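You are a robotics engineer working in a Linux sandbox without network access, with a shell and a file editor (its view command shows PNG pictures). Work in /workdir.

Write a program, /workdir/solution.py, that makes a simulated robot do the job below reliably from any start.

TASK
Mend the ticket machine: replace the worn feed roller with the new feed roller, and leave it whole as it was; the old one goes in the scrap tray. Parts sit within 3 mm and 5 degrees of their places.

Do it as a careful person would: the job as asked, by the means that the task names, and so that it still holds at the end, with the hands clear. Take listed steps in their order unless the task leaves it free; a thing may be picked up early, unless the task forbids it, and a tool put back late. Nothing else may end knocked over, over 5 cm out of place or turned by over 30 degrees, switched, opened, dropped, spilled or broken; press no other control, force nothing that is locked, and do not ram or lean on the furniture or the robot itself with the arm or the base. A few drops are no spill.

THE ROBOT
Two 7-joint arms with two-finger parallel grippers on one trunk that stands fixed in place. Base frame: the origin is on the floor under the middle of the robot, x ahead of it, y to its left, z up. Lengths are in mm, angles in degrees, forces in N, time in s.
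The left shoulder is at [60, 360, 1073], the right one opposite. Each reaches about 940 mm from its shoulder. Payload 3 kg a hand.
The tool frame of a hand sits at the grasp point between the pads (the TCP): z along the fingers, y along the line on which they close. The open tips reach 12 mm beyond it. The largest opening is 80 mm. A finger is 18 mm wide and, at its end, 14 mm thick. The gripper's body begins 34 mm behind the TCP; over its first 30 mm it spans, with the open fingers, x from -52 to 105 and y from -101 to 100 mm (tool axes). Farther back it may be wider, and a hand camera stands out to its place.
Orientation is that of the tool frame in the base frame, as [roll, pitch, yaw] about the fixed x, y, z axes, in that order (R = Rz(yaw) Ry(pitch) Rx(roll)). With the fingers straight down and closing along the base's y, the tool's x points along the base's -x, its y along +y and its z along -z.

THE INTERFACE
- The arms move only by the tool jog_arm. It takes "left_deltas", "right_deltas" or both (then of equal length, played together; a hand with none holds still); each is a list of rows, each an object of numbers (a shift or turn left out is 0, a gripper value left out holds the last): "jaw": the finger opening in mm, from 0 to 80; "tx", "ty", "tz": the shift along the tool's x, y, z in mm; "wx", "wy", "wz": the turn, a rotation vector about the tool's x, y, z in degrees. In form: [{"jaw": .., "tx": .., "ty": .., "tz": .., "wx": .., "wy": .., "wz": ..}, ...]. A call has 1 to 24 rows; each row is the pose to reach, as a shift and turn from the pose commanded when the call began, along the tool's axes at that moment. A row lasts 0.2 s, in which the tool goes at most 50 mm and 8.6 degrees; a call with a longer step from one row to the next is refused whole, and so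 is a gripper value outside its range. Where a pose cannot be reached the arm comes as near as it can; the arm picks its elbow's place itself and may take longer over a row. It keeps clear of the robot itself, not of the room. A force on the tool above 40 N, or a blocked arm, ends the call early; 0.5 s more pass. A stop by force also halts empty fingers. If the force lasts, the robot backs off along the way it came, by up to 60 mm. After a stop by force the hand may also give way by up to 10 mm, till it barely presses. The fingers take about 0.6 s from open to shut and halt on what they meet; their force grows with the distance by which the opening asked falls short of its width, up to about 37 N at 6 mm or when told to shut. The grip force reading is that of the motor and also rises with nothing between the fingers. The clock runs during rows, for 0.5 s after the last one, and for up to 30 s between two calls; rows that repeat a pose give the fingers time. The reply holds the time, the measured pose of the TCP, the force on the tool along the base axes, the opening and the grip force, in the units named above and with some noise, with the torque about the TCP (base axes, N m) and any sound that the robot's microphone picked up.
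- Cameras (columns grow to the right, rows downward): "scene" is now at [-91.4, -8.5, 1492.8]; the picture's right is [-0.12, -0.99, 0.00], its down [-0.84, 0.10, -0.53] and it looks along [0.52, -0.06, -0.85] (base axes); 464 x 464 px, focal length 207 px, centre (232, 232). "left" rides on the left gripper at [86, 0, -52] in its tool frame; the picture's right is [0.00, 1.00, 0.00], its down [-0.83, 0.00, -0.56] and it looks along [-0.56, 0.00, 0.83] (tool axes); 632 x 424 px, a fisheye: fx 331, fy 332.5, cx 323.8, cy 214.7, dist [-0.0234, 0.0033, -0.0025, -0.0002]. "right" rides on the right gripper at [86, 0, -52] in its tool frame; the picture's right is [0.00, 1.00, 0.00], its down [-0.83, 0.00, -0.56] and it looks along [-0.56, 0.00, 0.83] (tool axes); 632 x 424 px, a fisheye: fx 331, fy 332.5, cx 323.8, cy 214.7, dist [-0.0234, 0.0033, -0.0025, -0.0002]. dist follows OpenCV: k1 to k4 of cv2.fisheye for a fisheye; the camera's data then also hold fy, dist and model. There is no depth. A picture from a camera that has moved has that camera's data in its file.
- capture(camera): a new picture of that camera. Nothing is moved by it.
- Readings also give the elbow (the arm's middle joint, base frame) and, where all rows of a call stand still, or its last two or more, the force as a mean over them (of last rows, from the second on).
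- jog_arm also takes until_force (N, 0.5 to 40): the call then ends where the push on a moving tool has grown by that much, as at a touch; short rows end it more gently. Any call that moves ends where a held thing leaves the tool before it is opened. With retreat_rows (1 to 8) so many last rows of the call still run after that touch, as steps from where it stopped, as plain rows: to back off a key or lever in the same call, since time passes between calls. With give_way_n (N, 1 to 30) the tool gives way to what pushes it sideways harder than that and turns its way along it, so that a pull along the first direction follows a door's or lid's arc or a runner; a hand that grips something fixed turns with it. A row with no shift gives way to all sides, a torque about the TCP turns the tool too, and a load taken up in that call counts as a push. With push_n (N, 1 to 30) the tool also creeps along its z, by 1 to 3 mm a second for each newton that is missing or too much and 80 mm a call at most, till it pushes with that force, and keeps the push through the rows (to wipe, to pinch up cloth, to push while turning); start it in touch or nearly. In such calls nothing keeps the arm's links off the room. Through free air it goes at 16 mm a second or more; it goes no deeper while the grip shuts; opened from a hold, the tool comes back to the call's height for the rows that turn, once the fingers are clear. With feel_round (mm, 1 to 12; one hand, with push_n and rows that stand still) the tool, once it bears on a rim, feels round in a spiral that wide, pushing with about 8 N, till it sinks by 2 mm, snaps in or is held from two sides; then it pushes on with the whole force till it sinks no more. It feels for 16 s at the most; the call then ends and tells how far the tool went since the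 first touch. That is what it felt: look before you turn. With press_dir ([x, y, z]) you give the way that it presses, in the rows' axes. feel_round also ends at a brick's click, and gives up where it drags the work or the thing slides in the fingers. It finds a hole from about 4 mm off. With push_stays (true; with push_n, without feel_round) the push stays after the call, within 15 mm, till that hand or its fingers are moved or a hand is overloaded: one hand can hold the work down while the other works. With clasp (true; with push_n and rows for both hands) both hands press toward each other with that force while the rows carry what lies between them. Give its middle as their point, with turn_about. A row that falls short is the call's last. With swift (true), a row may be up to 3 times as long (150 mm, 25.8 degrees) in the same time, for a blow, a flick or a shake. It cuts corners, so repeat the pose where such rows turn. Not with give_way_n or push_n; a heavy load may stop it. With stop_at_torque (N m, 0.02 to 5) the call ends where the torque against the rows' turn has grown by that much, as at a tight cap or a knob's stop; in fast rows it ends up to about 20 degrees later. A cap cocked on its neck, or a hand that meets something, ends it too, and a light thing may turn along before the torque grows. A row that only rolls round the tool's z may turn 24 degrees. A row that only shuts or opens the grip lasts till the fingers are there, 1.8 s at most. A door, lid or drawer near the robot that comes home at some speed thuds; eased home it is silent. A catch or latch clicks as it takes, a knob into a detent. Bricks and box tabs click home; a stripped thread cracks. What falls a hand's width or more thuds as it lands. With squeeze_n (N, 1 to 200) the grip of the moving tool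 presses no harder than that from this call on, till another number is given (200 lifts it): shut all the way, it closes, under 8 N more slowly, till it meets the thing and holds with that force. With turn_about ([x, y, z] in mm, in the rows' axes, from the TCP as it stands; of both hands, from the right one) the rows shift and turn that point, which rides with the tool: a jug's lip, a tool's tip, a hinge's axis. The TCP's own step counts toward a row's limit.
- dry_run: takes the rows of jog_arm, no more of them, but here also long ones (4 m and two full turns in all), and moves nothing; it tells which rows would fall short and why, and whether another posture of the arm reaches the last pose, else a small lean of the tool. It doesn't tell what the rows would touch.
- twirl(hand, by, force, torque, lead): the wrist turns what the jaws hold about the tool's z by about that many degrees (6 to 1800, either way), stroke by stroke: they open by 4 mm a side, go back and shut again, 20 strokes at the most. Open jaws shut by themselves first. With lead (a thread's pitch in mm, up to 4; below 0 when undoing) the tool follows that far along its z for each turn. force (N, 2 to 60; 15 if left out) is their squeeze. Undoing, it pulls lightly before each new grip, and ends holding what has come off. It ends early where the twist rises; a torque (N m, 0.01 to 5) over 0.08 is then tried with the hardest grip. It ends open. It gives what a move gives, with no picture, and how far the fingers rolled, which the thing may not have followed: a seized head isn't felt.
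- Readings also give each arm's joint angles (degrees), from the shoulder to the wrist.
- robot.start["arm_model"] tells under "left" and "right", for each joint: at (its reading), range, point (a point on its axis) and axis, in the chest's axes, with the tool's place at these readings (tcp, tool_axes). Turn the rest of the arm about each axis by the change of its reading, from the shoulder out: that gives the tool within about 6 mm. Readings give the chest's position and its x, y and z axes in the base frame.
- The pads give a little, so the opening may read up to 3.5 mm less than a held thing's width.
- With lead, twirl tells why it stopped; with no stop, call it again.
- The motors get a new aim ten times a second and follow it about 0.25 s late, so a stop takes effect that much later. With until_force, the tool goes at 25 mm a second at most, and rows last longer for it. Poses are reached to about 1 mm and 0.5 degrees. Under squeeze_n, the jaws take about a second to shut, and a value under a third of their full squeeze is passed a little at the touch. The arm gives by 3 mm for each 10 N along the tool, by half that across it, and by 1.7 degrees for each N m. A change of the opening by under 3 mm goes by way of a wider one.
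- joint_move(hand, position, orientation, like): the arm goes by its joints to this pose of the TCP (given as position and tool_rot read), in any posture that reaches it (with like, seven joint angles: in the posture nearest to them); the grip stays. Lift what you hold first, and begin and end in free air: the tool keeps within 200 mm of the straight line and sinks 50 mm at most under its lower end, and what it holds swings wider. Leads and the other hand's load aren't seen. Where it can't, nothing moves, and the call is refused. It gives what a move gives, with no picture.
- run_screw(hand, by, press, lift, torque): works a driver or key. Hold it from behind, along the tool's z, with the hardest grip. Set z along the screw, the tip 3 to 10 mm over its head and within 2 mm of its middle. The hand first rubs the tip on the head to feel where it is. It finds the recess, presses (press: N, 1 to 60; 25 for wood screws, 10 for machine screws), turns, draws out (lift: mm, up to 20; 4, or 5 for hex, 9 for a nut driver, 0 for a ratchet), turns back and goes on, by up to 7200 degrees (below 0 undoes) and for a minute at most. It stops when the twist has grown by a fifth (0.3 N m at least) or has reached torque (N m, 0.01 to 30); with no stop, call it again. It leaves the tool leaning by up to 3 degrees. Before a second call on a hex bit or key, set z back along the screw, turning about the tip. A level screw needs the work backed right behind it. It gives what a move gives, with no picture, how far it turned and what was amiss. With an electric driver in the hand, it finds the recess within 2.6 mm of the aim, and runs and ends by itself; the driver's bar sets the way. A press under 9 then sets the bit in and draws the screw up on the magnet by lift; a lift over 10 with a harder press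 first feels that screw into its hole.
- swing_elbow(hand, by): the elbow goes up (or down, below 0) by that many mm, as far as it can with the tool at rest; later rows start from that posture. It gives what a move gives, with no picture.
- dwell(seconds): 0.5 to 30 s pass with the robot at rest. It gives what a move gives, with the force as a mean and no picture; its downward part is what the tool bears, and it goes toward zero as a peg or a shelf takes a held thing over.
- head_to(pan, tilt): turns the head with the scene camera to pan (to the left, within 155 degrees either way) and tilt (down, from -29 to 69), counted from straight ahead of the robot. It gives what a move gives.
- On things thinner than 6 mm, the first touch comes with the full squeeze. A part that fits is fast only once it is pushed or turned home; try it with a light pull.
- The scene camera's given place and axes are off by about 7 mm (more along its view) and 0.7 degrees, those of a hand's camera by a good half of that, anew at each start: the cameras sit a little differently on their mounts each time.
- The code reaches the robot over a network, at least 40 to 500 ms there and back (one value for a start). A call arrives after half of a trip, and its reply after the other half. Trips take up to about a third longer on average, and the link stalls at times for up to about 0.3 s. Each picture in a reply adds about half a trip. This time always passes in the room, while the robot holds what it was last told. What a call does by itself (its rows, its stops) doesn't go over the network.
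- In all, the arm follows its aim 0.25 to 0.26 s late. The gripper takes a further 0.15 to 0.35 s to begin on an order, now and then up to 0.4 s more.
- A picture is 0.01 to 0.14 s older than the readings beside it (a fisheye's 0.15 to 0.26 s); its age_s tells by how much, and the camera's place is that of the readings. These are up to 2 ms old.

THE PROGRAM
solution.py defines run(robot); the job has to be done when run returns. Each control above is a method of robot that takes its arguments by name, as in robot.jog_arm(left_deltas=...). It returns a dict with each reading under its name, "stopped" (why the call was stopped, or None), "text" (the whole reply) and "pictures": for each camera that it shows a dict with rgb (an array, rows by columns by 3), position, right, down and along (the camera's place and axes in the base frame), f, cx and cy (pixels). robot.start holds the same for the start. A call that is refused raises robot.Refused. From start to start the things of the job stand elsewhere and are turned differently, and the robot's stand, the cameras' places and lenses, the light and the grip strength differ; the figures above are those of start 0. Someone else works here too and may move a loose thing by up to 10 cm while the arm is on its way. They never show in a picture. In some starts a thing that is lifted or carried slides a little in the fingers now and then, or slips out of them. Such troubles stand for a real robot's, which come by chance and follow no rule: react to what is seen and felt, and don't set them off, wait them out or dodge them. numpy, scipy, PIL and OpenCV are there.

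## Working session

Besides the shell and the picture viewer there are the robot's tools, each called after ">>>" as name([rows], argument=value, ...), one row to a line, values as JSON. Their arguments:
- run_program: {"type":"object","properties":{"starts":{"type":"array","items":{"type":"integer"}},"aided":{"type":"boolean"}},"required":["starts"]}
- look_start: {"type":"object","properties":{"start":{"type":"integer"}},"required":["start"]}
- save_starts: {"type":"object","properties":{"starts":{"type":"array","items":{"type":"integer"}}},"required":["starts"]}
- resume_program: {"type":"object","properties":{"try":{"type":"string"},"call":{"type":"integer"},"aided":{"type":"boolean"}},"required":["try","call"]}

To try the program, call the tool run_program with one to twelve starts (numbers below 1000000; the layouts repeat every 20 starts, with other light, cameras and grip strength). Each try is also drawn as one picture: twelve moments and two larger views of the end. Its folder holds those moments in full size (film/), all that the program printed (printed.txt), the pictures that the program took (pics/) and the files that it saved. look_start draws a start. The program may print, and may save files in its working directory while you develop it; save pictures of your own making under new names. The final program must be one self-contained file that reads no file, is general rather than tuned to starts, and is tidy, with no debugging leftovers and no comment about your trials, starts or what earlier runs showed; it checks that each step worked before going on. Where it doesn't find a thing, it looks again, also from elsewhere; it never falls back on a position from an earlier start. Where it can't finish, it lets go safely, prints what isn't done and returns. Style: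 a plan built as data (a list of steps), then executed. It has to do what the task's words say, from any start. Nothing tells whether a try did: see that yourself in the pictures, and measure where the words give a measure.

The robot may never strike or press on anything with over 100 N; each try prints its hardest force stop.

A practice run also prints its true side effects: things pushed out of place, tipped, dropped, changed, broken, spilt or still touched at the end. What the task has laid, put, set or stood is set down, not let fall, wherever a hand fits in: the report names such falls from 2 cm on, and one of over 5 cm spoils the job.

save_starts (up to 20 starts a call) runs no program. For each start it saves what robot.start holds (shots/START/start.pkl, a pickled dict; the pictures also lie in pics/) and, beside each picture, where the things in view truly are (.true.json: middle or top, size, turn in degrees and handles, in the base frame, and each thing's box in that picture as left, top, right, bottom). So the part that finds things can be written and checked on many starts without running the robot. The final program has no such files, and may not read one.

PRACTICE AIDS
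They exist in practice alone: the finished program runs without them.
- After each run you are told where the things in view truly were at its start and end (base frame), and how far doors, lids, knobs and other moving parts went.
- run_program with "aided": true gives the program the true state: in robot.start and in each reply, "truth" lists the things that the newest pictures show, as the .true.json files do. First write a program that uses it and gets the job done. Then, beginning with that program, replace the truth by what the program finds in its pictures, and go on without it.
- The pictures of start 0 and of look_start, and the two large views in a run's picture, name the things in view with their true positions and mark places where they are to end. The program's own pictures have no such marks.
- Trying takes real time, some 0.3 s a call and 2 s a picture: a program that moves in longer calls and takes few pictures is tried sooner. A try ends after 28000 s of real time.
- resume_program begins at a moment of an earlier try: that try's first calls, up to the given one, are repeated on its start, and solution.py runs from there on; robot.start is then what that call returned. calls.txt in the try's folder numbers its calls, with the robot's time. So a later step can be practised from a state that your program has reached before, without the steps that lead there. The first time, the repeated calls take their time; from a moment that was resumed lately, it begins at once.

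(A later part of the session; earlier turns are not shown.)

View /workdir/m0.png

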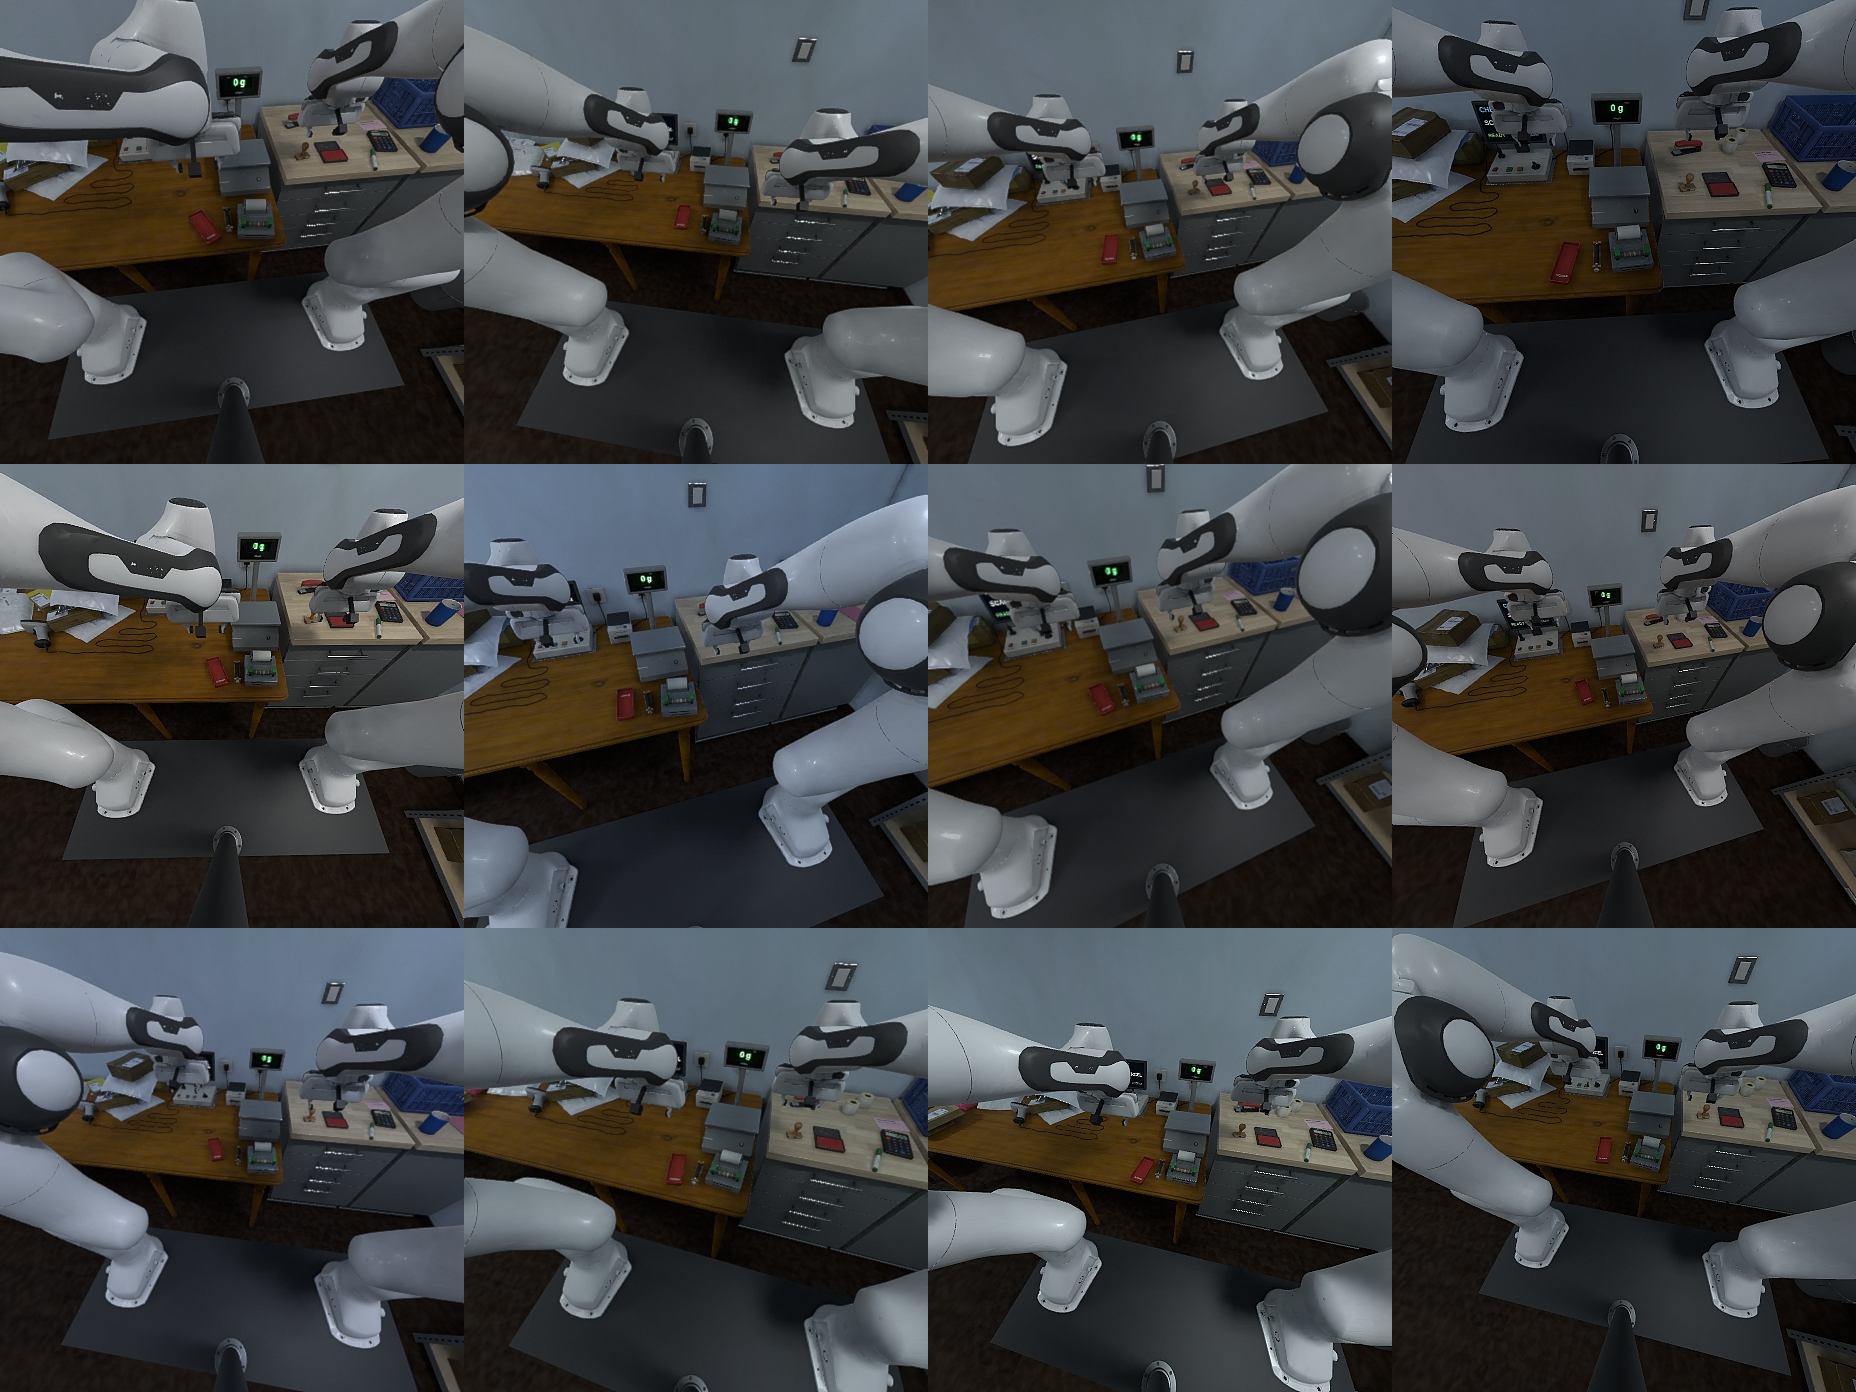

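```bash
cd /workdir; cat > lib.py <<'E'
import numpy as np, cv2, pickle
from scipy.spatial.transform import Rotation as Rot, Slerp
def Rz(a): return Rot.from_euler('z',a,degrees=True).as_matrix()
def Ry(a): return Rot.from_euler('y',a,degrees=True).as_matrix()
def Rx(a): return Rot.from_euler('x',a,degrees=True).as_matrix()
DOWN=np.diag([-1.,1,-1])
class Arm:
    def __init__(s,robot,side):
        s.r=robot; s.side=side; s.last=robot.start; s.sync()
    def meas(s):
        return np.array(s.last[s.side+'_position'],float), Rot.from_euler('xyz',s.last[s.side+'_tool_rot'],degrees=True).as_matrix()
    def sync(s): s.p,s.R=s.meas()
    def rep(s,tag=''):
        l=s.last; h=s.side
        print(tag,'t',l['time'],l[h+'_position'],l[h+'_tool_rot'],'F',l[h+'_force'],'T',l[h+'_torque'],'gap',l[h+'_finger_gap'],l[h+'_grip_force'],'stop',l['stopped'], [x for x in l['text'].split('\n') if 'sound' in x or 'hear' in x])
    def go(s,p=None,R=None,jaw=None,step=45,hold=0,**kw):
        p=s.p if p is None else np.array(p,float); R=s.R if R is None else R
        while True:
            d=s.R.T@(p-s.p); w=Rot.from_matrix(s.R.T@R).as_rotvec(degrees=True)
            n=int(max(1,np.ceil(np.linalg.norm(d)/step),np.ceil(np.linalg.norm(w)/8.)))
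            m=min(n,24-hold); rows=[]
            for i in list(range(1,m+1))+[m]*hold:
                a=d*i/n;b=w*i/n
                row=dict(tx=a[0],ty=a[1],tz=a[2],wx=b[0],wy=b[1],wz=b[2])
                if jaw is not None: row['jaw']=jaw
                rows.append({k:float(v) for k,v in row.items()})
            s.last=s.r.jog_arm(**{s.side+'_deltas':rows},**kw)
            if s.last['stopped']:
                s.sync(); return s.last
            s.p=s.p+s.R@d*m/n; s.R=s.R@Rot.from_rotvec(w*m/n,degrees=True).as_matrix()
            if m==n: return s.last
    def cap(s,name=None,cam=None):
        cam=cam or s.side
        r=s.r.capture(camera=cam)
        if name: pickle.dump(r,open(name+'.pkl','wb'))
        return r['pictures'][cam]
def things(r,name): return [t for t in r['truth'] if t['name']==name]
E
cat > mk.sh <<'E'
#!/bin/bash
cat lib.py $1 > solution.py
E
chmod +x mk.sh
cat > e1.py <<'E'
def run(robot):
    print(robot.start['truth'])
    L=Arm(robot,'left'); A=Arm(robot,'right')
    m=things(robot.start,'ticket machine')[0]
    c=np.array(m['centre']); M=Rz(m['yaw']+90)
    L.go([400,350,1140]); L.rep()
    r=np.array(things(robot.start,'worn feed roller')[0]['centre'])
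    def view(name,target,yaw,pitch,dist):
        # camera axis: pitch below horizon
        R=M@Rz(yaw)@Ry(pitch-56)@DOWN
        al=R@np.array([-0.56,0,0.83]); cam=target-al*dist
        p=cam-R@np.array([86,0,-52])
        A.go(A.p*[1,1,0]+[0,0,max(A.p[2],1000)])
        A.go([p[0],p[1],max(p[2],1000)],R); A.go(p,hold=1); A.rep(name); print(p)
        A.cap(name)
    view('v0',r,0,90,200)
    view('v1',r,0,90,140)
    view('v2',r,0,56,170)
    view('v3',r+M@[0,45,0],60,60,170)
    view('v4',r+M@[0,-45,0],-60,60,170)
    view('v5',r+M@[0,45,0],-70,60,170)
    view('v6',r+M@[0,-45,0],70,60,170)
    n=np.array(things(robot.start,'new feed roller')[0]['centre'])
    view('v7',n,0,85,170)
    view('v8',n,-70,60,190)
    print(A.last['text'])
E
./mk.sh e1.py
```

```text
(no output)
```

>>> run_program(starts=[4], aided=true)

```text
start 4: the program ran to its end; ended at 58 s after 37 calls; force stops 0; side effects: none; picture: runs/002_start4/film.png
truly, at the start (base frame, mm): ticket machine middle [464.0, -152.0, 824.0], turned -92.0 degrees; new feed roller middle [462.0, -46.0, 799.0], turned -90.0 degrees; bearing clip middle [431.0, -101.0, 846.0], turned -92.0 degrees; bearing clip middle [427.0, -200.0, 846.0], turned -92.0 degrees; worn feed roller middle [428.0, -145.0, 831.0], turned -2.0 degrees; kiosk scrap top [467.0, 45.0, 784.0], turned -71.0 degrees; rubber stamp middle [710.0, -410.0, 909.0], turned -80.0 degrees; parcel scale tare button middle [626.0, -200.0, 844.0], slid to -0.0 (shut 0.0, open 2.0); scrap tray middle [467.0, 45.0, 791.0], turned -71.0 degrees; ink pad middle [730.0, -550.0, 878.0], turned -90.0 degrees; parcel scale middle [745.0, -140.0, 970.0], turned -90.0 degrees; marker pen middle [650.0, -720.0, 879.0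], turned -20.0 degrees
truly, at the end (base frame, mm): ticket machine middle [464.0, -152.0, 824.0], turned -92.0 degrees; new feed roller middle [462.0, -46.0, 799.0], turned -90.0 degrees; bearing clip middle [431.0, -101.0, 846.0], turned -92.0 degrees; bearing clip middle [427.0, -200.0, 846.0], turned -92.0 degrees; worn feed roller middle [428.0, -145.0, 831.0], turned -2.0 degrees; kiosk scrap top [467.0, 45.0, 784.0], turned -71.0 degrees; scrap tray middle [467.0, 45.0, 791.0], turned -71.0 degrees; parcel scale tare button middle [626.0, -200.0, 844.0], slid to -0.0 (shut 0.0, open 2.0); parcel scale middle [745.0, -140.0, 970.0], turned -90.0 degrees
truly, parts that move: parcel scale tare button slides from 0 (shut) to 2 (open) mm: -0 at the start, -0 to -0 on the way, -0 at the end
 'marker pen', 'centre': [650.0, -720.0, 879.0], 'size': [135.0, 20.0, 18.0], 'yaw': -20.0, 'tilt': 0, 'foot_top_z': [870.0, 888.0]}]
 t 2.2 [401.7, 348.7, 1138.4] [-179.8, 0.0, 179.9] F [0.4, -0.9, -0.1] T [0.02, -0.01, 0.03] gap 80.1 0.0 stop None []
v0 t 8.4 [470.4, -146.2, 938.4] [179.9, -34.1, 178.1] F [-0.2, -0.4, 0.6] T [-0.01, 0.03, -0.05] gap 80.0 0.0 stop None []
[ 470.16731127 -146.47251496  940.04929876]
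v1 t 13.1 [470.5, -146.5, 878.8] [179.9, -34.1, 178.1] F [0.5, 0.7, 0.0] T [0.04, -0.03, 0.02] gap 80.0 0.1 stop None []
[ 470.17516232 -146.47278912  879.97434609]
v2 t 18.5 [420.7, -146.0, 921.6] [179.9, -0.1, 178.2] F [0.0, 0.3, -0.1] T [0.03, 0.01, 0.0] gap 80.0 0.0 stop None []
[ 418.80560439 -144.67892463  920.1       ]
v3 t 24.3 [429.2, -100.2, 921.4] [179.8, -4.0, -122.2] F [-0.3, 0.2, 0.0] T [-0.01, -0.02, -0.01] gap 80.0 0.1 stop None []
[ 428.00070416 -102.53957502  920.52471644]
v4 t 31.5 [426.6, -185.8, 918.3] [179.9, -4.0, 118.1] F [0.4, -0.7, -0.5] T [0.0, -0.01, 0.02] gap 80.0 0.0 stop None []
[ 425.03881293 -187.35704264  920.52471644]
v5 t 36.3 [427.6, -96.0, 923.7] [-179.9, -4.0, 108.0] F [-0.2, 0.1, 0.1] T [0.04, -0.01, 0.0] gap 80.0 0.1 stop None []
[428.65508019 -97.21011    920.52471644]
v6 t 44.1 [426.5, -194.5, 920.0] [-179.8, -4.0, -112.1] F [1.1, 0.6, 0.0] T [0.0, -0.02, 0.01] gap 80.0 0.0 stop None []
[ 425.31983024 -192.71917231  920.52471644]
v7 t 50.5 [496.4, -47.3, 883.6] [-180.0, -29.0, 177.9] F [-0.2, 0.1, -0.5] T [0.0, 0.04, -0.02] gap 80.0 0.0 stop None []
[497.12862341 -47.22671856 881.38886441]
v8 t 57.0 [458.2, -32.5, 907.7] [-179.9, -3.9, 107.9] F [0.5, 0.3, 0.4] T [0.02, -0.01, -0.03] gap 80.0 0.0 stop None []
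[457.98987183 -33.65809455 905.86555218]
time: 57.0
left_position: [401.8, 349.3, 1138.6]
left_tool_rot: [-180.0, 0.0, 180.0]
left_force: [-0.3, -0.7, -0.3]
left_torque: [0.0, 0.0, -0.02]
left_finger_gap: 80.1
left_grip_force: 0.0
left_joint angles: [18.3, -40.8, -13.3, 145.0, -9.0, 75.3, 10.5]
left_elbow: [-72.2, 422.2, 1361.4]
right_position: [458.2, -32.5, 907.7]
right_tool_rot: [-179.9, -3.9, 107.9]
right_force: [0.5, 0.3, 0.4]
right_torque: [0.02, -0.01, -0.03]
right_finger_gap: 80.0
right_grip_force: 0.0
right_joint angles: [24.5, 8.9, 14.1, 135.0, 2.7, 35.1, 108.4]
right_elbow: [166.1, -289.3, 1374.8]
right joints allow a turn about the tool's z of: [10.0, -360.0]
chest position: [-0.0, 0.3, 1073.0]
chest axes: [[1.0, 0.0, 0.0], [0.0, 1.0, 0.0], [0.0, 0.0, 1.0]]
head pan, tilt: [-0.8, 58.5]
```

```bash
cd /workdir; ls runs/002_start4 runs/002_start4/pics; cat > mont.py <<'E'
import sys,cv2,numpy as np,pickle
def load(f):
    if f.endswith('.pkl'):
        r=pickle.load(open(f,'rb')); r=r.get('pictures',{'a':r}); return list(r.values())[0]['rgb'][:,:,::-1]
    return cv2.imread(f)
out,cols,sc=sys.argv[1],int(sys.argv[2]),float(sys.argv[3])
ims=[]
for f in sys.argv[4:]:
    im=load(f); im=(255*(im/255.)**0.7).astype(np.uint8)
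    im=cv2.resize(im,None,fx=sc,fy=sc,interpolation=cv2.INTER_CUBIC)
    cv2.putText(im,f[-28:],(5,15),0,0.5,(0,255,255),1); ims.append(im)
h=max(i.shape[0] for i in ims); w=max(i.shape[1] for i in ims)
ims=[cv2.copyMakeBorder(i,0,h-i.shape[0],0,w-i.shape[1],0) for i in ims]
while len(ims)%cols: ims.append(ims[0]*0)
cv2.imwrite(out,np.vstack([np.hstack(ims[i:i+cols]) for i in range(0,len(ims),cols)]))
E
D=runs/002_start4; python3 mont.py a.png 1 2.5 $D/v1.pkl;  python3 mont.py b.png 2 1.5 $D/v{3,4,5,6}.pkl; python3 mont.py c.png 2 1.5 $D/v{0,2,7,8}.pkl
```

```text
runs/002_start4:
calls.txt
film
film.png
pics
printed.txt
solution.py
v0.pkl
v1.pkl
v2.pkl
v3.pkl
v4.pkl
v5.pkl
v6.pkl
v7.pkl
v8.pkl

runs/002_start4/pics:
000_left.json
000_left.png
000_right.json
000_right.png
000_scene.json
000_scene.png
006_right.json
006_right.png
011_right.json
011_right.png
016_right.json
016_right.png
021_right.json
021_right.png
026_right.json
026_right.png
031_right.json
031_right.png
036_right.json
036_right.png
041_right.json
041_right.png
046_right.json
046_right.png
```

View /workdir/a.png

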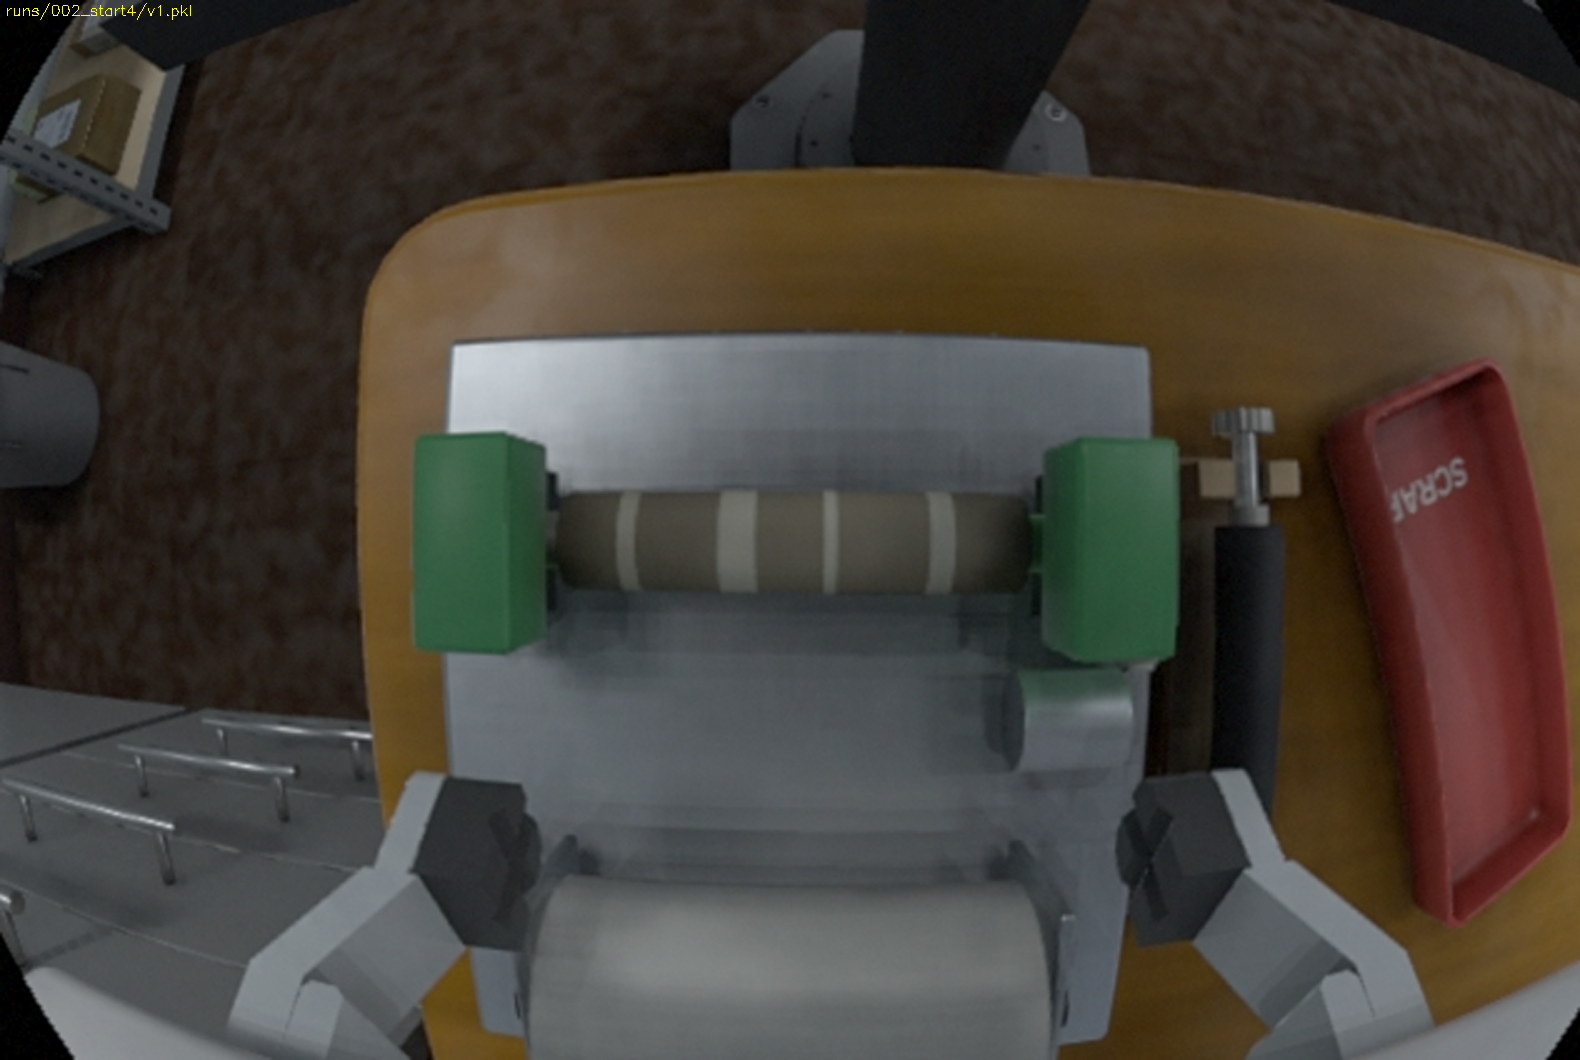

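View /workdir/b.png

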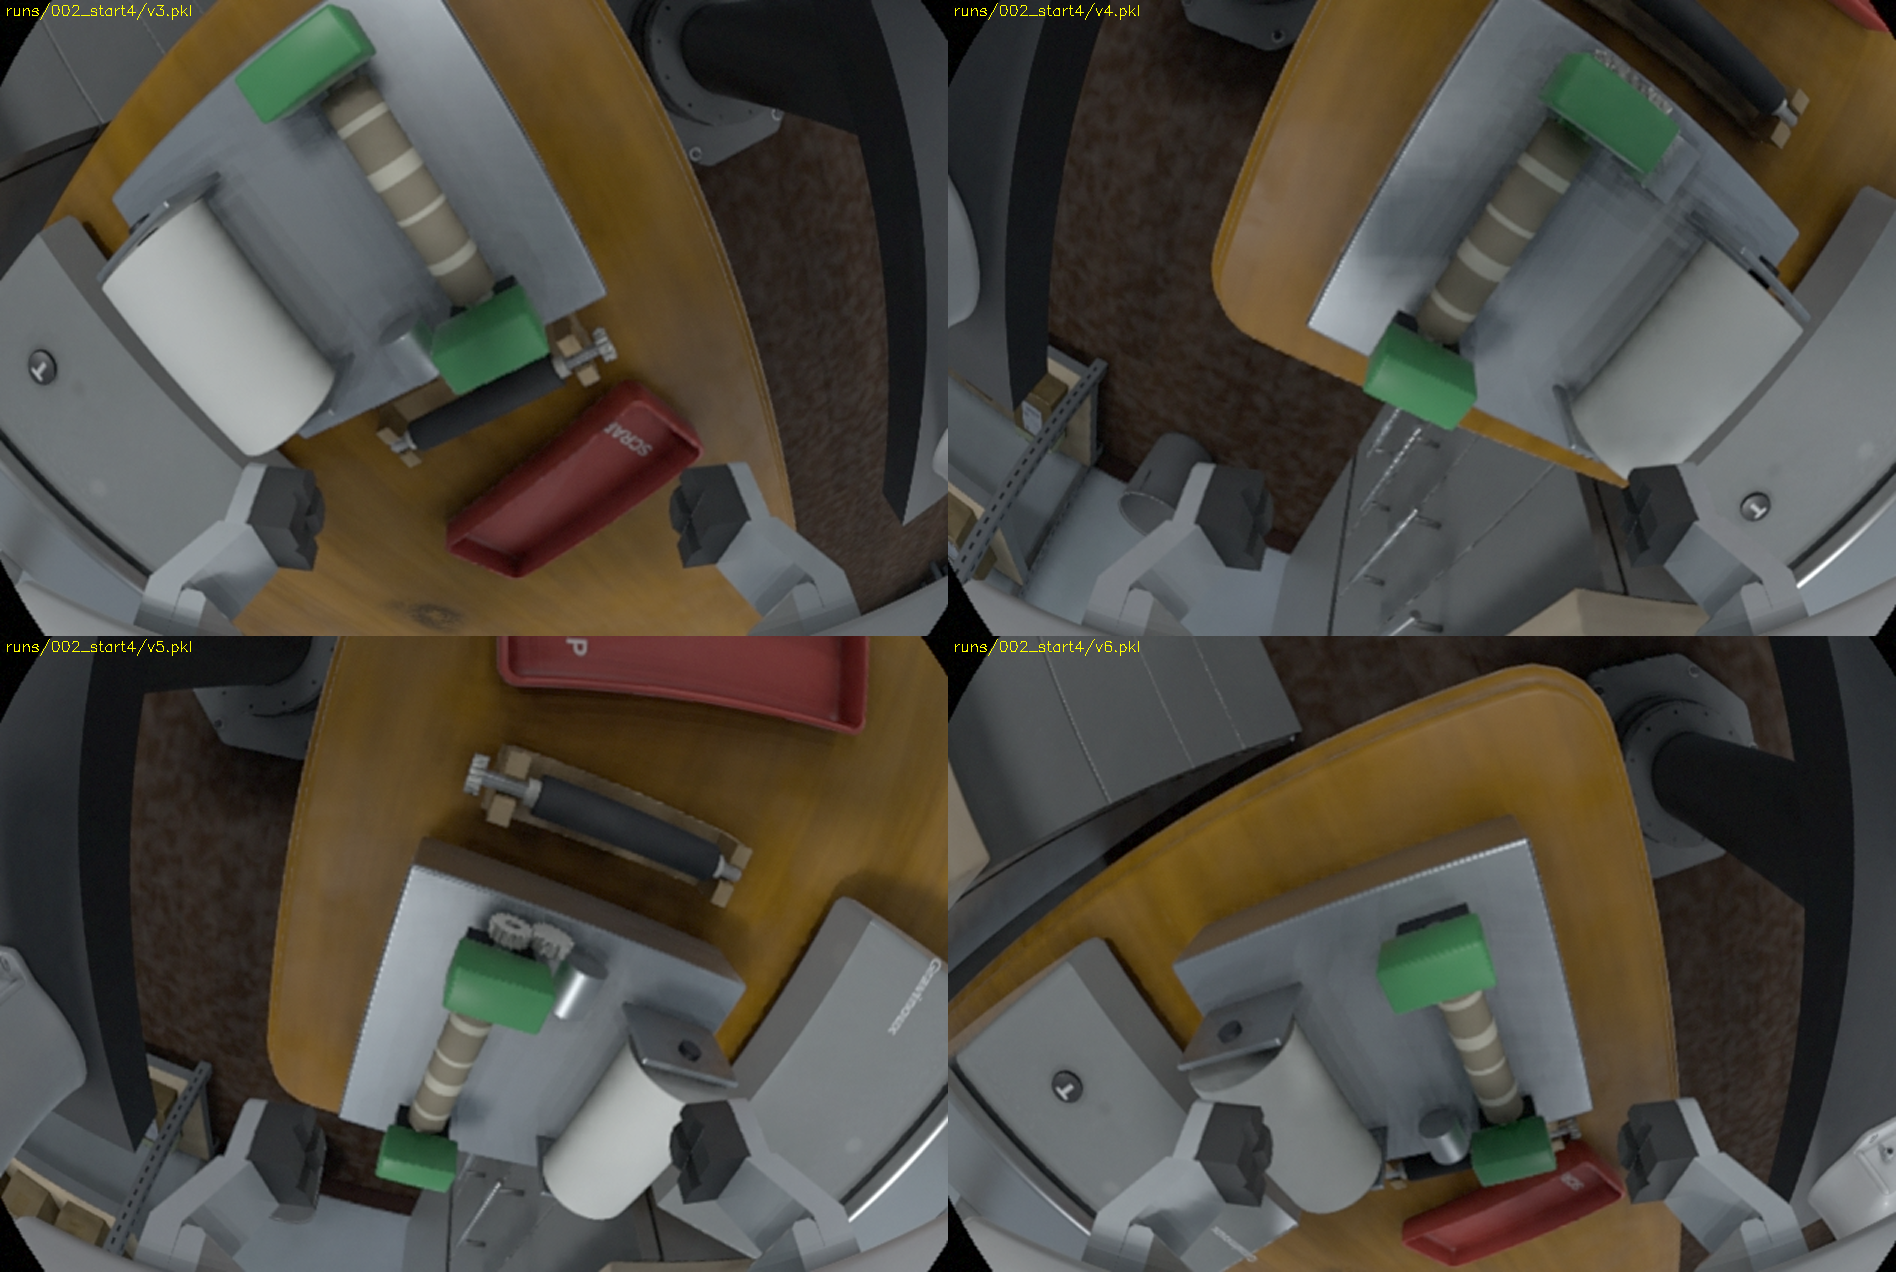

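View /workdir/c.png

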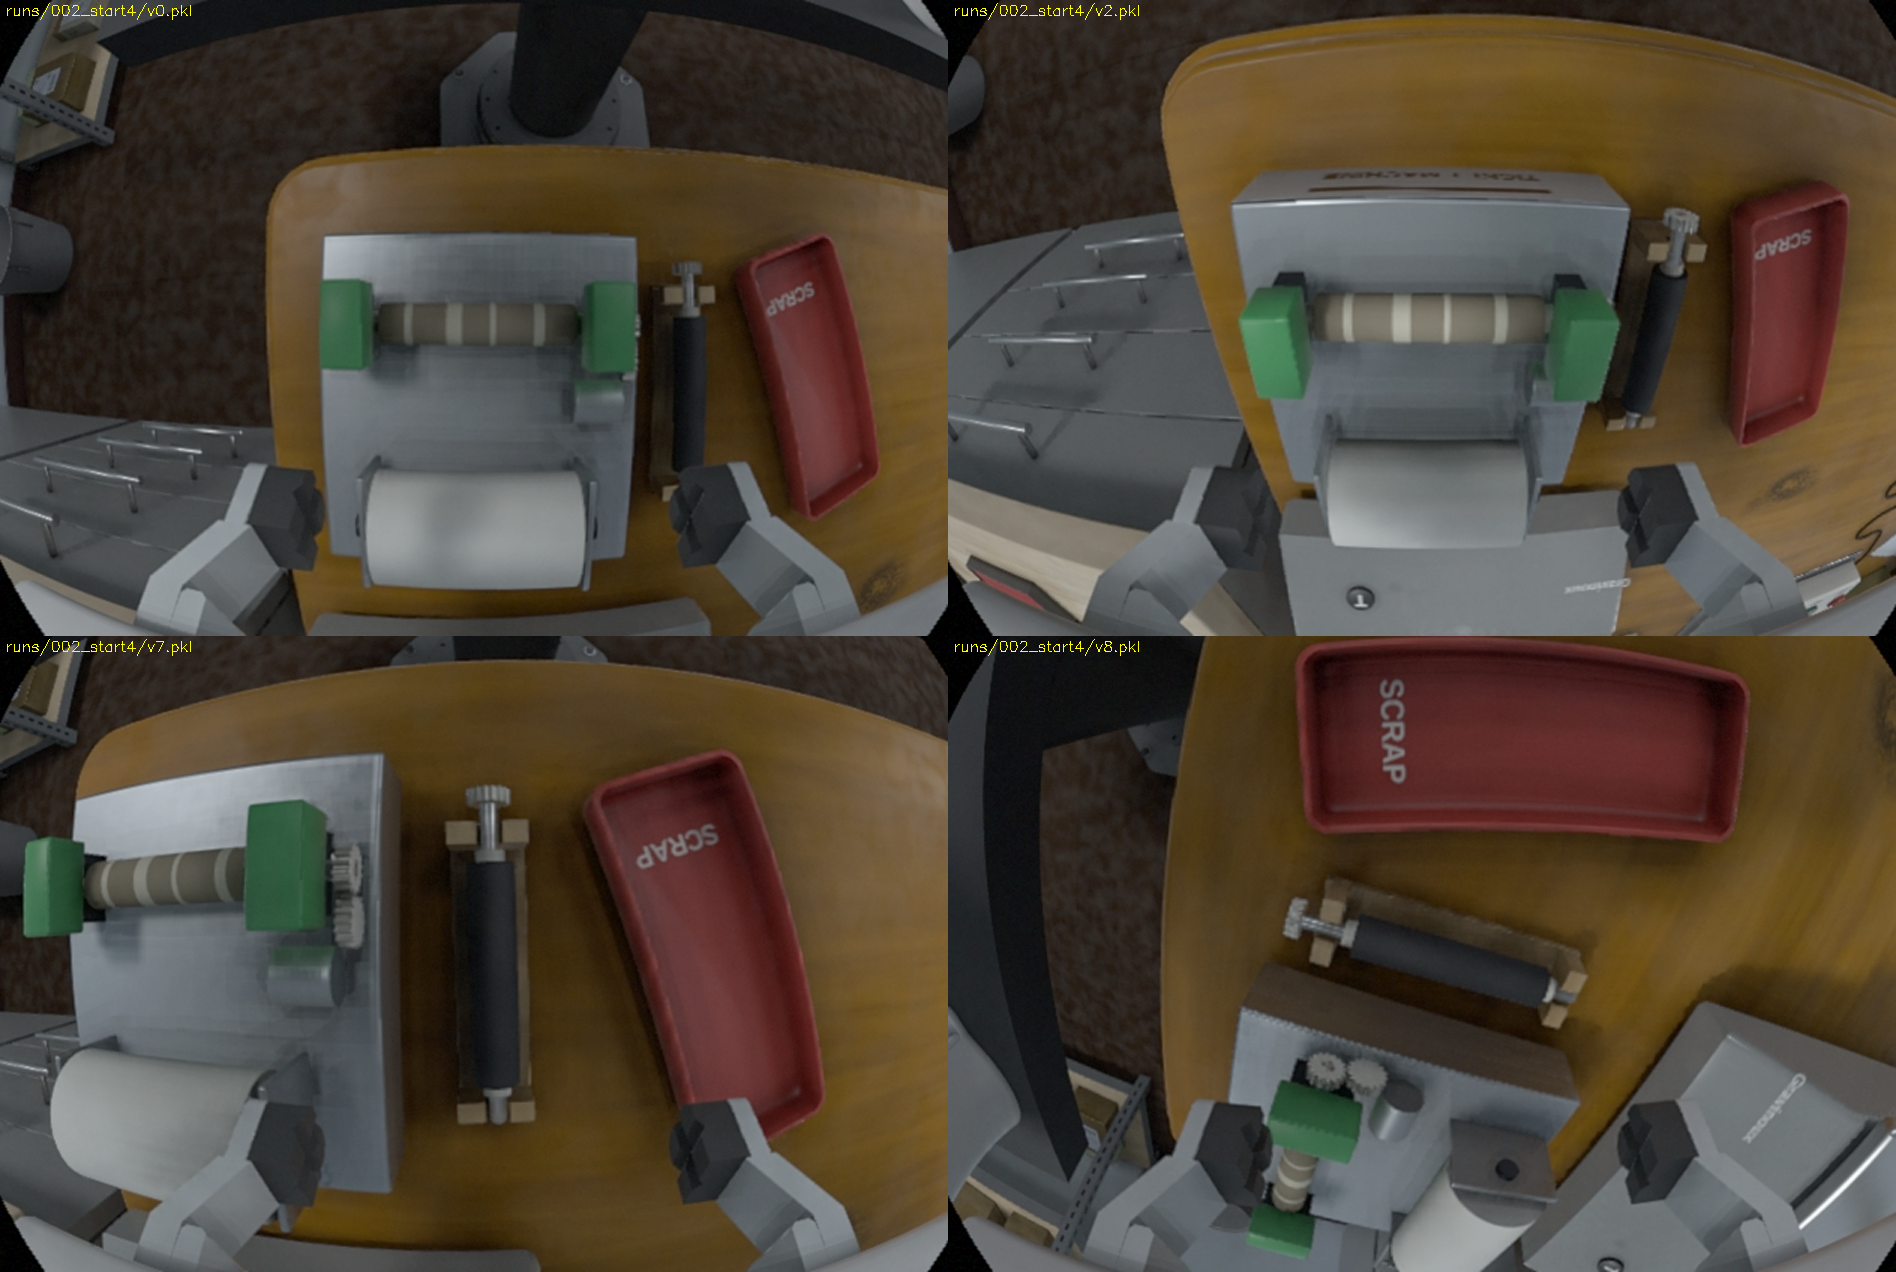

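```bash
cd /workdir; cat >> lib.py <<'E'
CAM=np.array([86,0,-52.]); AL=np.array([-0.56,0,0.83])
def view(A,name,target,yaw,pitch,dist,safe=980):
    R=Rz(yaw)@Ry(pitch-56)@DOWN
    cam=np.array(target)-R@AL*dist
    p=cam-R@CAM
    A.go(A.p*[1,1,0]+[0,0,max(A.p[2],safe)])
    A.go([p[0],p[1],max(p[2],safe)],R); A.go(p,hold=1,until_force=8) if False else A.go(p,hold=1); A.rep(name)
    return A.cap(name)
E
cat > e2.py <<'E'
def run(robot):
    L=Arm(robot,'left'); A=Arm(robot,'right')
    m=things(robot.start,'ticket machine')[0]
    c=np.array(m['centre']); y=m['yaw']+90; M=Rz(y)
    L.go([400,350,1140]); L.rep()
    r=np.array(things(robot.start,'worn feed roller')[0]['centre'])
    cl=sorted([np.array(t['centre']) for t in things(robot.start,'bearing clip')],key=lambda p:-p[1])
    view(A,'v0',r+[0,0,10],y,20,150)
    view(A,'v1',cl[1]-[0,0,5],y+90,15,150)
    view(A,'v2',cl[1]-[0,0,5],y+45,20,140)
    # grip the right clip along its length
    R=Rz(y+90)@DOWN
    A.go(A.p*[1,1,0]+[0,0,950]); A.go(cl[1]+[0,0,100],R,jaw=55); A.go(cl[1]+[0,0,30],hold=2); A.rep('above'); A.cap('v3')
    A.go(cl[1]+[0,0,4],hold=2,until_force=5); A.rep('at'); 
    A.go(jaw=0,hold=3); A.rep('grip'); A.cap('v4')
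    for i in range(14):
        A.go(A.p+[0,0,1.5],hold=2); A.rep('up%d'%i)
        if A.last['stopped']: print(A.last['text']); break
    A.go(A.p+[0,0,30],hold=2); A.rep('up'); A.cap('v5')
    print(A.last['text'])
E
./mk.sh e2.py
```

```text
(no output)
```

>>> run_program(starts=[4], aided=true)

```text
start 4: the program ran to its end; ended at 55 s after 36 calls; force stops 0; side effects: kiosk clip1 is still touched; picture: runs/003_start4/film.png
truly, at the start (base frame, mm): ticket machine middle [464.0, -152.0, 824.0], turned -92.0 degrees; new feed roller middle [462.0, -46.0, 799.0], turned -90.0 degrees; bearing clip middle [431.0, -101.0, 846.0], turned -92.0 degrees; bearing clip middle [427.0, -200.0, 846.0], turned -92.0 degrees; worn feed roller middle [428.0, -145.0, 831.0], turned -2.0 degrees; kiosk scrap top [467.0, 45.0, 784.0], turned -71.0 degrees; rubber stamp middle [710.0, -410.0, 909.0], turned -80.0 degrees; parcel scale tare button middle [626.0, -200.0, 844.0], slid to -0.0 (shut 0.0, open 2.0); scrap tray middle [467.0, 45.0, 791.0], turned -71.0 degrees; ink pad middle [730.0, -550.0, 878.0], turned -90.0 degrees; parcel scale middle [745.0, -140.0, 970.0], turned -90.0 degrees; marker pen middle [650.0, -720.0, 879.0], turned -20.0 degrees
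truly, at the end (base frame, mm): ticket machine middle [464.0, -152.0, 824.0], turned -92.0 degrees; new feed roller middle [462.0, -46.0, 799.0], turned -90.0 degrees; bearing clip middle [431.0, -101.0, 846.0], turned -92.0 degrees; bearing clip middle [429.0, -202.0, 896.0], turned -92.0 degrees; worn feed roller middle [429.0, -145.0, 831.0], turned -2.0 degrees; kiosk scrap top [467.0, 45.0, 784.0], turned -71.0 degrees; parcel scale tare button middle [626.0, -200.0, 844.0], slid to -0.0 (shut 0.0, open 2.0); scrap tray middle [467.0, 45.0, 791.0], turned -71.0 degrees; parcel scale middle [745.0, -140.0, 970.0], turned -90.0 degrees; rubber stamp middle [710.0, -410.0, 909.0], turned -80.0 degrees
truly, parts that move: parcel scale tare button slides from 0 (shut) to 2 (open) mm: -0 at the start, -0 to -0 on the way, -0 at the end
.01, 0.0] gap 32.4 37.5 stop None []
up2 t 36.6 [427.1, -198.6, 854.2] [-180.0, -0.2, -92.0] F [-0.2, -0.3, -0.4] T [0.02, 0.01, -0.01] gap 32.4 37.6 stop None []
up3 t 38.1 [426.5, -199.3, 856.4] [-180.0, -0.2, -92.0] F [1.2, 0.3, 0.3] T [0.03, 0.02, 0.02] gap 32.4 37.9 stop None []
up4 t 39.6 [426.7, -199.2, 857.7] [-180.0, -0.2, -92.0] F [-0.2, 0.4, 0.6] T [0.03, 0.04, 0.0] gap 32.4 38.0 stop None []
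up5 t 41.1 [426.9, -200.2, 859.6] [-180.0, -0.2, -92.0] F [-0.2, -0.3, -0.6] T [0.03, 0.03, 0.01] gap 32.4 38.1 stop None []
up6 t 42.5 [426.8, -200.1, 861.0] [-180.0, -0.2, -92.0] F [-0.4, 0.0, 0.2] T [-0.01, 0.03, 0.01] gap 32.4 38.3 stop None []
up7 t 44.1 [426.7, -200.2, 862.0] [-180.0, -0.2, -92.0] F [-0.5, 0.0, -0.3] T [-0.01, -0.02, -0.04] gap 32.4 37.7 stop None []
up8 t 45.6 [426.9, -200.4, 863.5] [-180.0, -0.2, -92.0] F [-0.3, -0.2, -0.5] T [0.01, 0.01, 0.01] gap 32.4 38.0 stop None []
up9 t 47.1 [426.8, -200.3, 864.9] [-180.0, -0.2, -92.0] F [-0.5, 0.3, -0.7] T [-0.02, 0.0, 0.01] gap 32.4 37.7 stop None []
up10 t 48.5 [427.0, -199.6, 866.2] [-180.0, -0.2, -92.0] F [-0.3, -0.9, 0.5] T [0.0, 0.02, 0.02] gap 32.4 38.1 stop None []
up11 t 50.0 [427.2, -200.1, 867.9] [-180.0, -0.2, -92.0] F [-0.1, 0.2, 0.5] T [-0.03, 0.0, -0.01] gap 32.4 37.6 stop None []
up12 t 51.4 [427.2, -200.1, 869.6] [-180.0, -0.2, -92.0] F [0.4, 0.5, -0.4] T [0.0, 0.02, -0.01] gap 32.4 38.0 stop None []
up13 t 52.9 [427.1, -199.2, 870.4] [-180.0, -0.2, -92.0] F [-0.2, 0.5, 0.0] T [-0.04, 0.01, -0.01] gap 32.4 38.1 stop None []
up t 54.4 [428.6, -200.1, 901.5] [-180.0, -0.2, -92.0] F [0.5, -0.4, -0.4] T [0.0, -0.03, 0.02] gap 32.4 37.9 stop None []
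time: 54.4
left_position: [401.7, 349.4, 1138.3]
left_tool_rot: [180.0, 0.0, -180.0]
left_force: [0.7, 0.0, 0.7]
left_mean force: [0.23, 0.09, 0.17]
left_torque: [-0.03, 0.0, 0.0]
left_finger_gap: 80.1
left_grip_force: 0.0
left_joint angles: [18.3, -40.9, -13.3, 145.0, -9.0, 75.2, 10.5]
left_elbow: [-73.7, 425.9, 1364.2]
right_position: [428.6, -200.1, 901.5]
right_tool_rot: [-180.0, -0.2, -92.0]
right_force: [0.5, -0.4, -0.4]
right_mean force: [-0.41, -0.15, 0.08]
right_torque: [0.0, -0.03, 0.02]
right_finger_gap: 32.4
right_grip_force: 37.9
right_joint angles: [-38.9, -14.2, 66.2, 154.7, 23.8, 33.5, -81.5]
right_elbow: [73.9, -272.5, 1388.7]
right joints allow a turn about the tool's z of: [230.0, -140.0]
chest position: [-0.0, 0.3, 1073.0]
chest axes: [[1.0, 0.0, 0.0], [0.0, 1.0, 0.0], [0.0, 0.0, 1.0]]
head pan, tilt: [-0.8, 58.5]
```

```bash
cd /workdir; D=runs/003_start4; head -14 $D/printed.txt; cat $D/calls.txt | cut -c1-200 | head -30; python3 mont.py a.png 1 2.5 $D/v0.pkl;  python3 mont.py b.png 2 1.5 $D/v{1,2,3,4,5}.pkl
```

```text
 t 2.2 [401.4, 349.2, 1139.0] [-179.8, 0.0, 179.9] F [0.3, -0.8, 0.0] T [0.01, -0.02, 0.03] gap 80.1 0.0 stop None []
v0 t 7.2 [387.4, -144.6, 897.9] [179.9, 35.9, 177.9] F [-0.8, 0.0, 0.6] T [-0.01, -0.01, 0.03] gap 80.0 0.0 stop None []
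v1 t 15.2 [426.4, -244.2, 896.7] [180.0, 41.0, -92.0] F [0.9, -0.8, 0.6] T [-0.02, -0.02, 0.01] gap 80.0 0.0 stop None []
v2 t 20.8 [406.5, -222.6, 899.7] [179.9, 36.2, -137.1] F [0.7, -0.1, -0.4] T [0.0, 0.01, 0.0] gap 80.0 0.1 stop None []
above t 26.7 [428.4, -197.6, 876.6] [180.0, -0.1, -92.0] F [-0.4, -0.3, 0.6] T [0.02, -0.03, -0.01] gap 54.8 0.1 stop None []
at t 29.6 [427.0, -198.8, 851.5] [-180.0, -0.1, -92.1] F [0.2, 0.3, -0.8] T [0.02, 0.02, 0.02] gap 54.8 0.1 stop None []
grip t 31.6 [426.8, -198.9, 851.4] [-180.0, -0.2, -92.0] F [0.2, 0.5, 0.3] T [-0.03, -0.02, 0.0] gap 32.4 38.1 stop None []
up0 t 33.6 [427.2, -198.5, 852.3] [-180.0, -0.2, -92.0] F [-1.7, -0.6, 1.7] T [-0.03, 0.03, -0.03] gap 32.4 37.5 stop None ['heard: pop']
up1 t 35.1 [427.0, -198.6, 853.3] [-180.0, -0.2, -92.0] F [-0.3, 0.8, -1.1] T [0.01, 0.01, 0.0] gap 32.4 37.5 stop None []
up2 t 36.6 [427.1, -198.6, 854.2] [-180.0, -0.2, -92.0] F [-0.2, -0.3, -0.4] T [0.02, 0.01, -0.01] gap 32.4 37.6 stop None []
up3 t 38.1 [426.5, -199.3, 856.4] [-180.0, -0.2, -92.0] F [1.2, 0.3, 0.3] T [0.03, 0.02, 0.02] gap 32.4 37.9 stop None []
up4 t 39.6 [426.7, -199.2, 857.7] [-180.0, -0.2, -92.0] F [-0.2, 0.4, 0.6] T [0.03, 0.04, 0.0] gap 32.4 38.0 stop None []
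up5 t 41.1 [426.9, -200.2, 859.6] [-180.0, -0.2, -92.0] F [-0.2, -0.3, -0.6] T [0.03, 0.03, 0.01] gap 32.4 38.1 stop None []
up6 t 42.5 [426.8, -200.1, 861.0] [-180.0, -0.2, -92.0] F [-0.4, 0.0, 0.2] T [-0.01, 0.03, 0.01] gap 32.4 38.3 stop None []
1 2.2 s jog_arm
2 3.3 s jog_arm
3 5.7 s jog_arm
4 7.2 s jog_arm
5 7.5 s capture
6 9.0 s jog_arm
7 13.7 s jog_arm
8 15.2 s jog_arm
9 15.5 s capture
10 16.9 s jog_arm
11 19.2 s jog_arm
12 20.8 s jog_arm
13 21.1 s capture
14 22.6 s jog_arm
15 25.1 s jog_arm
16 26.7 s jog_arm
17 27.1 s capture
18 29.6 s jog_arm
19 31.6 s jog_arm
20 32.0 s capture
21 33.6 s jog_arm
22 35.1 s jog_arm
23 36.6 s jog_arm
24 38.1 s jog_arm
25 39.6 s jog_arm
26 41.1 s jog_arm
27 42.5 s jog_arm
28 44.1 s jog_arm
29 45.6 s jog_arm
30 47.1 s jog_arm
```

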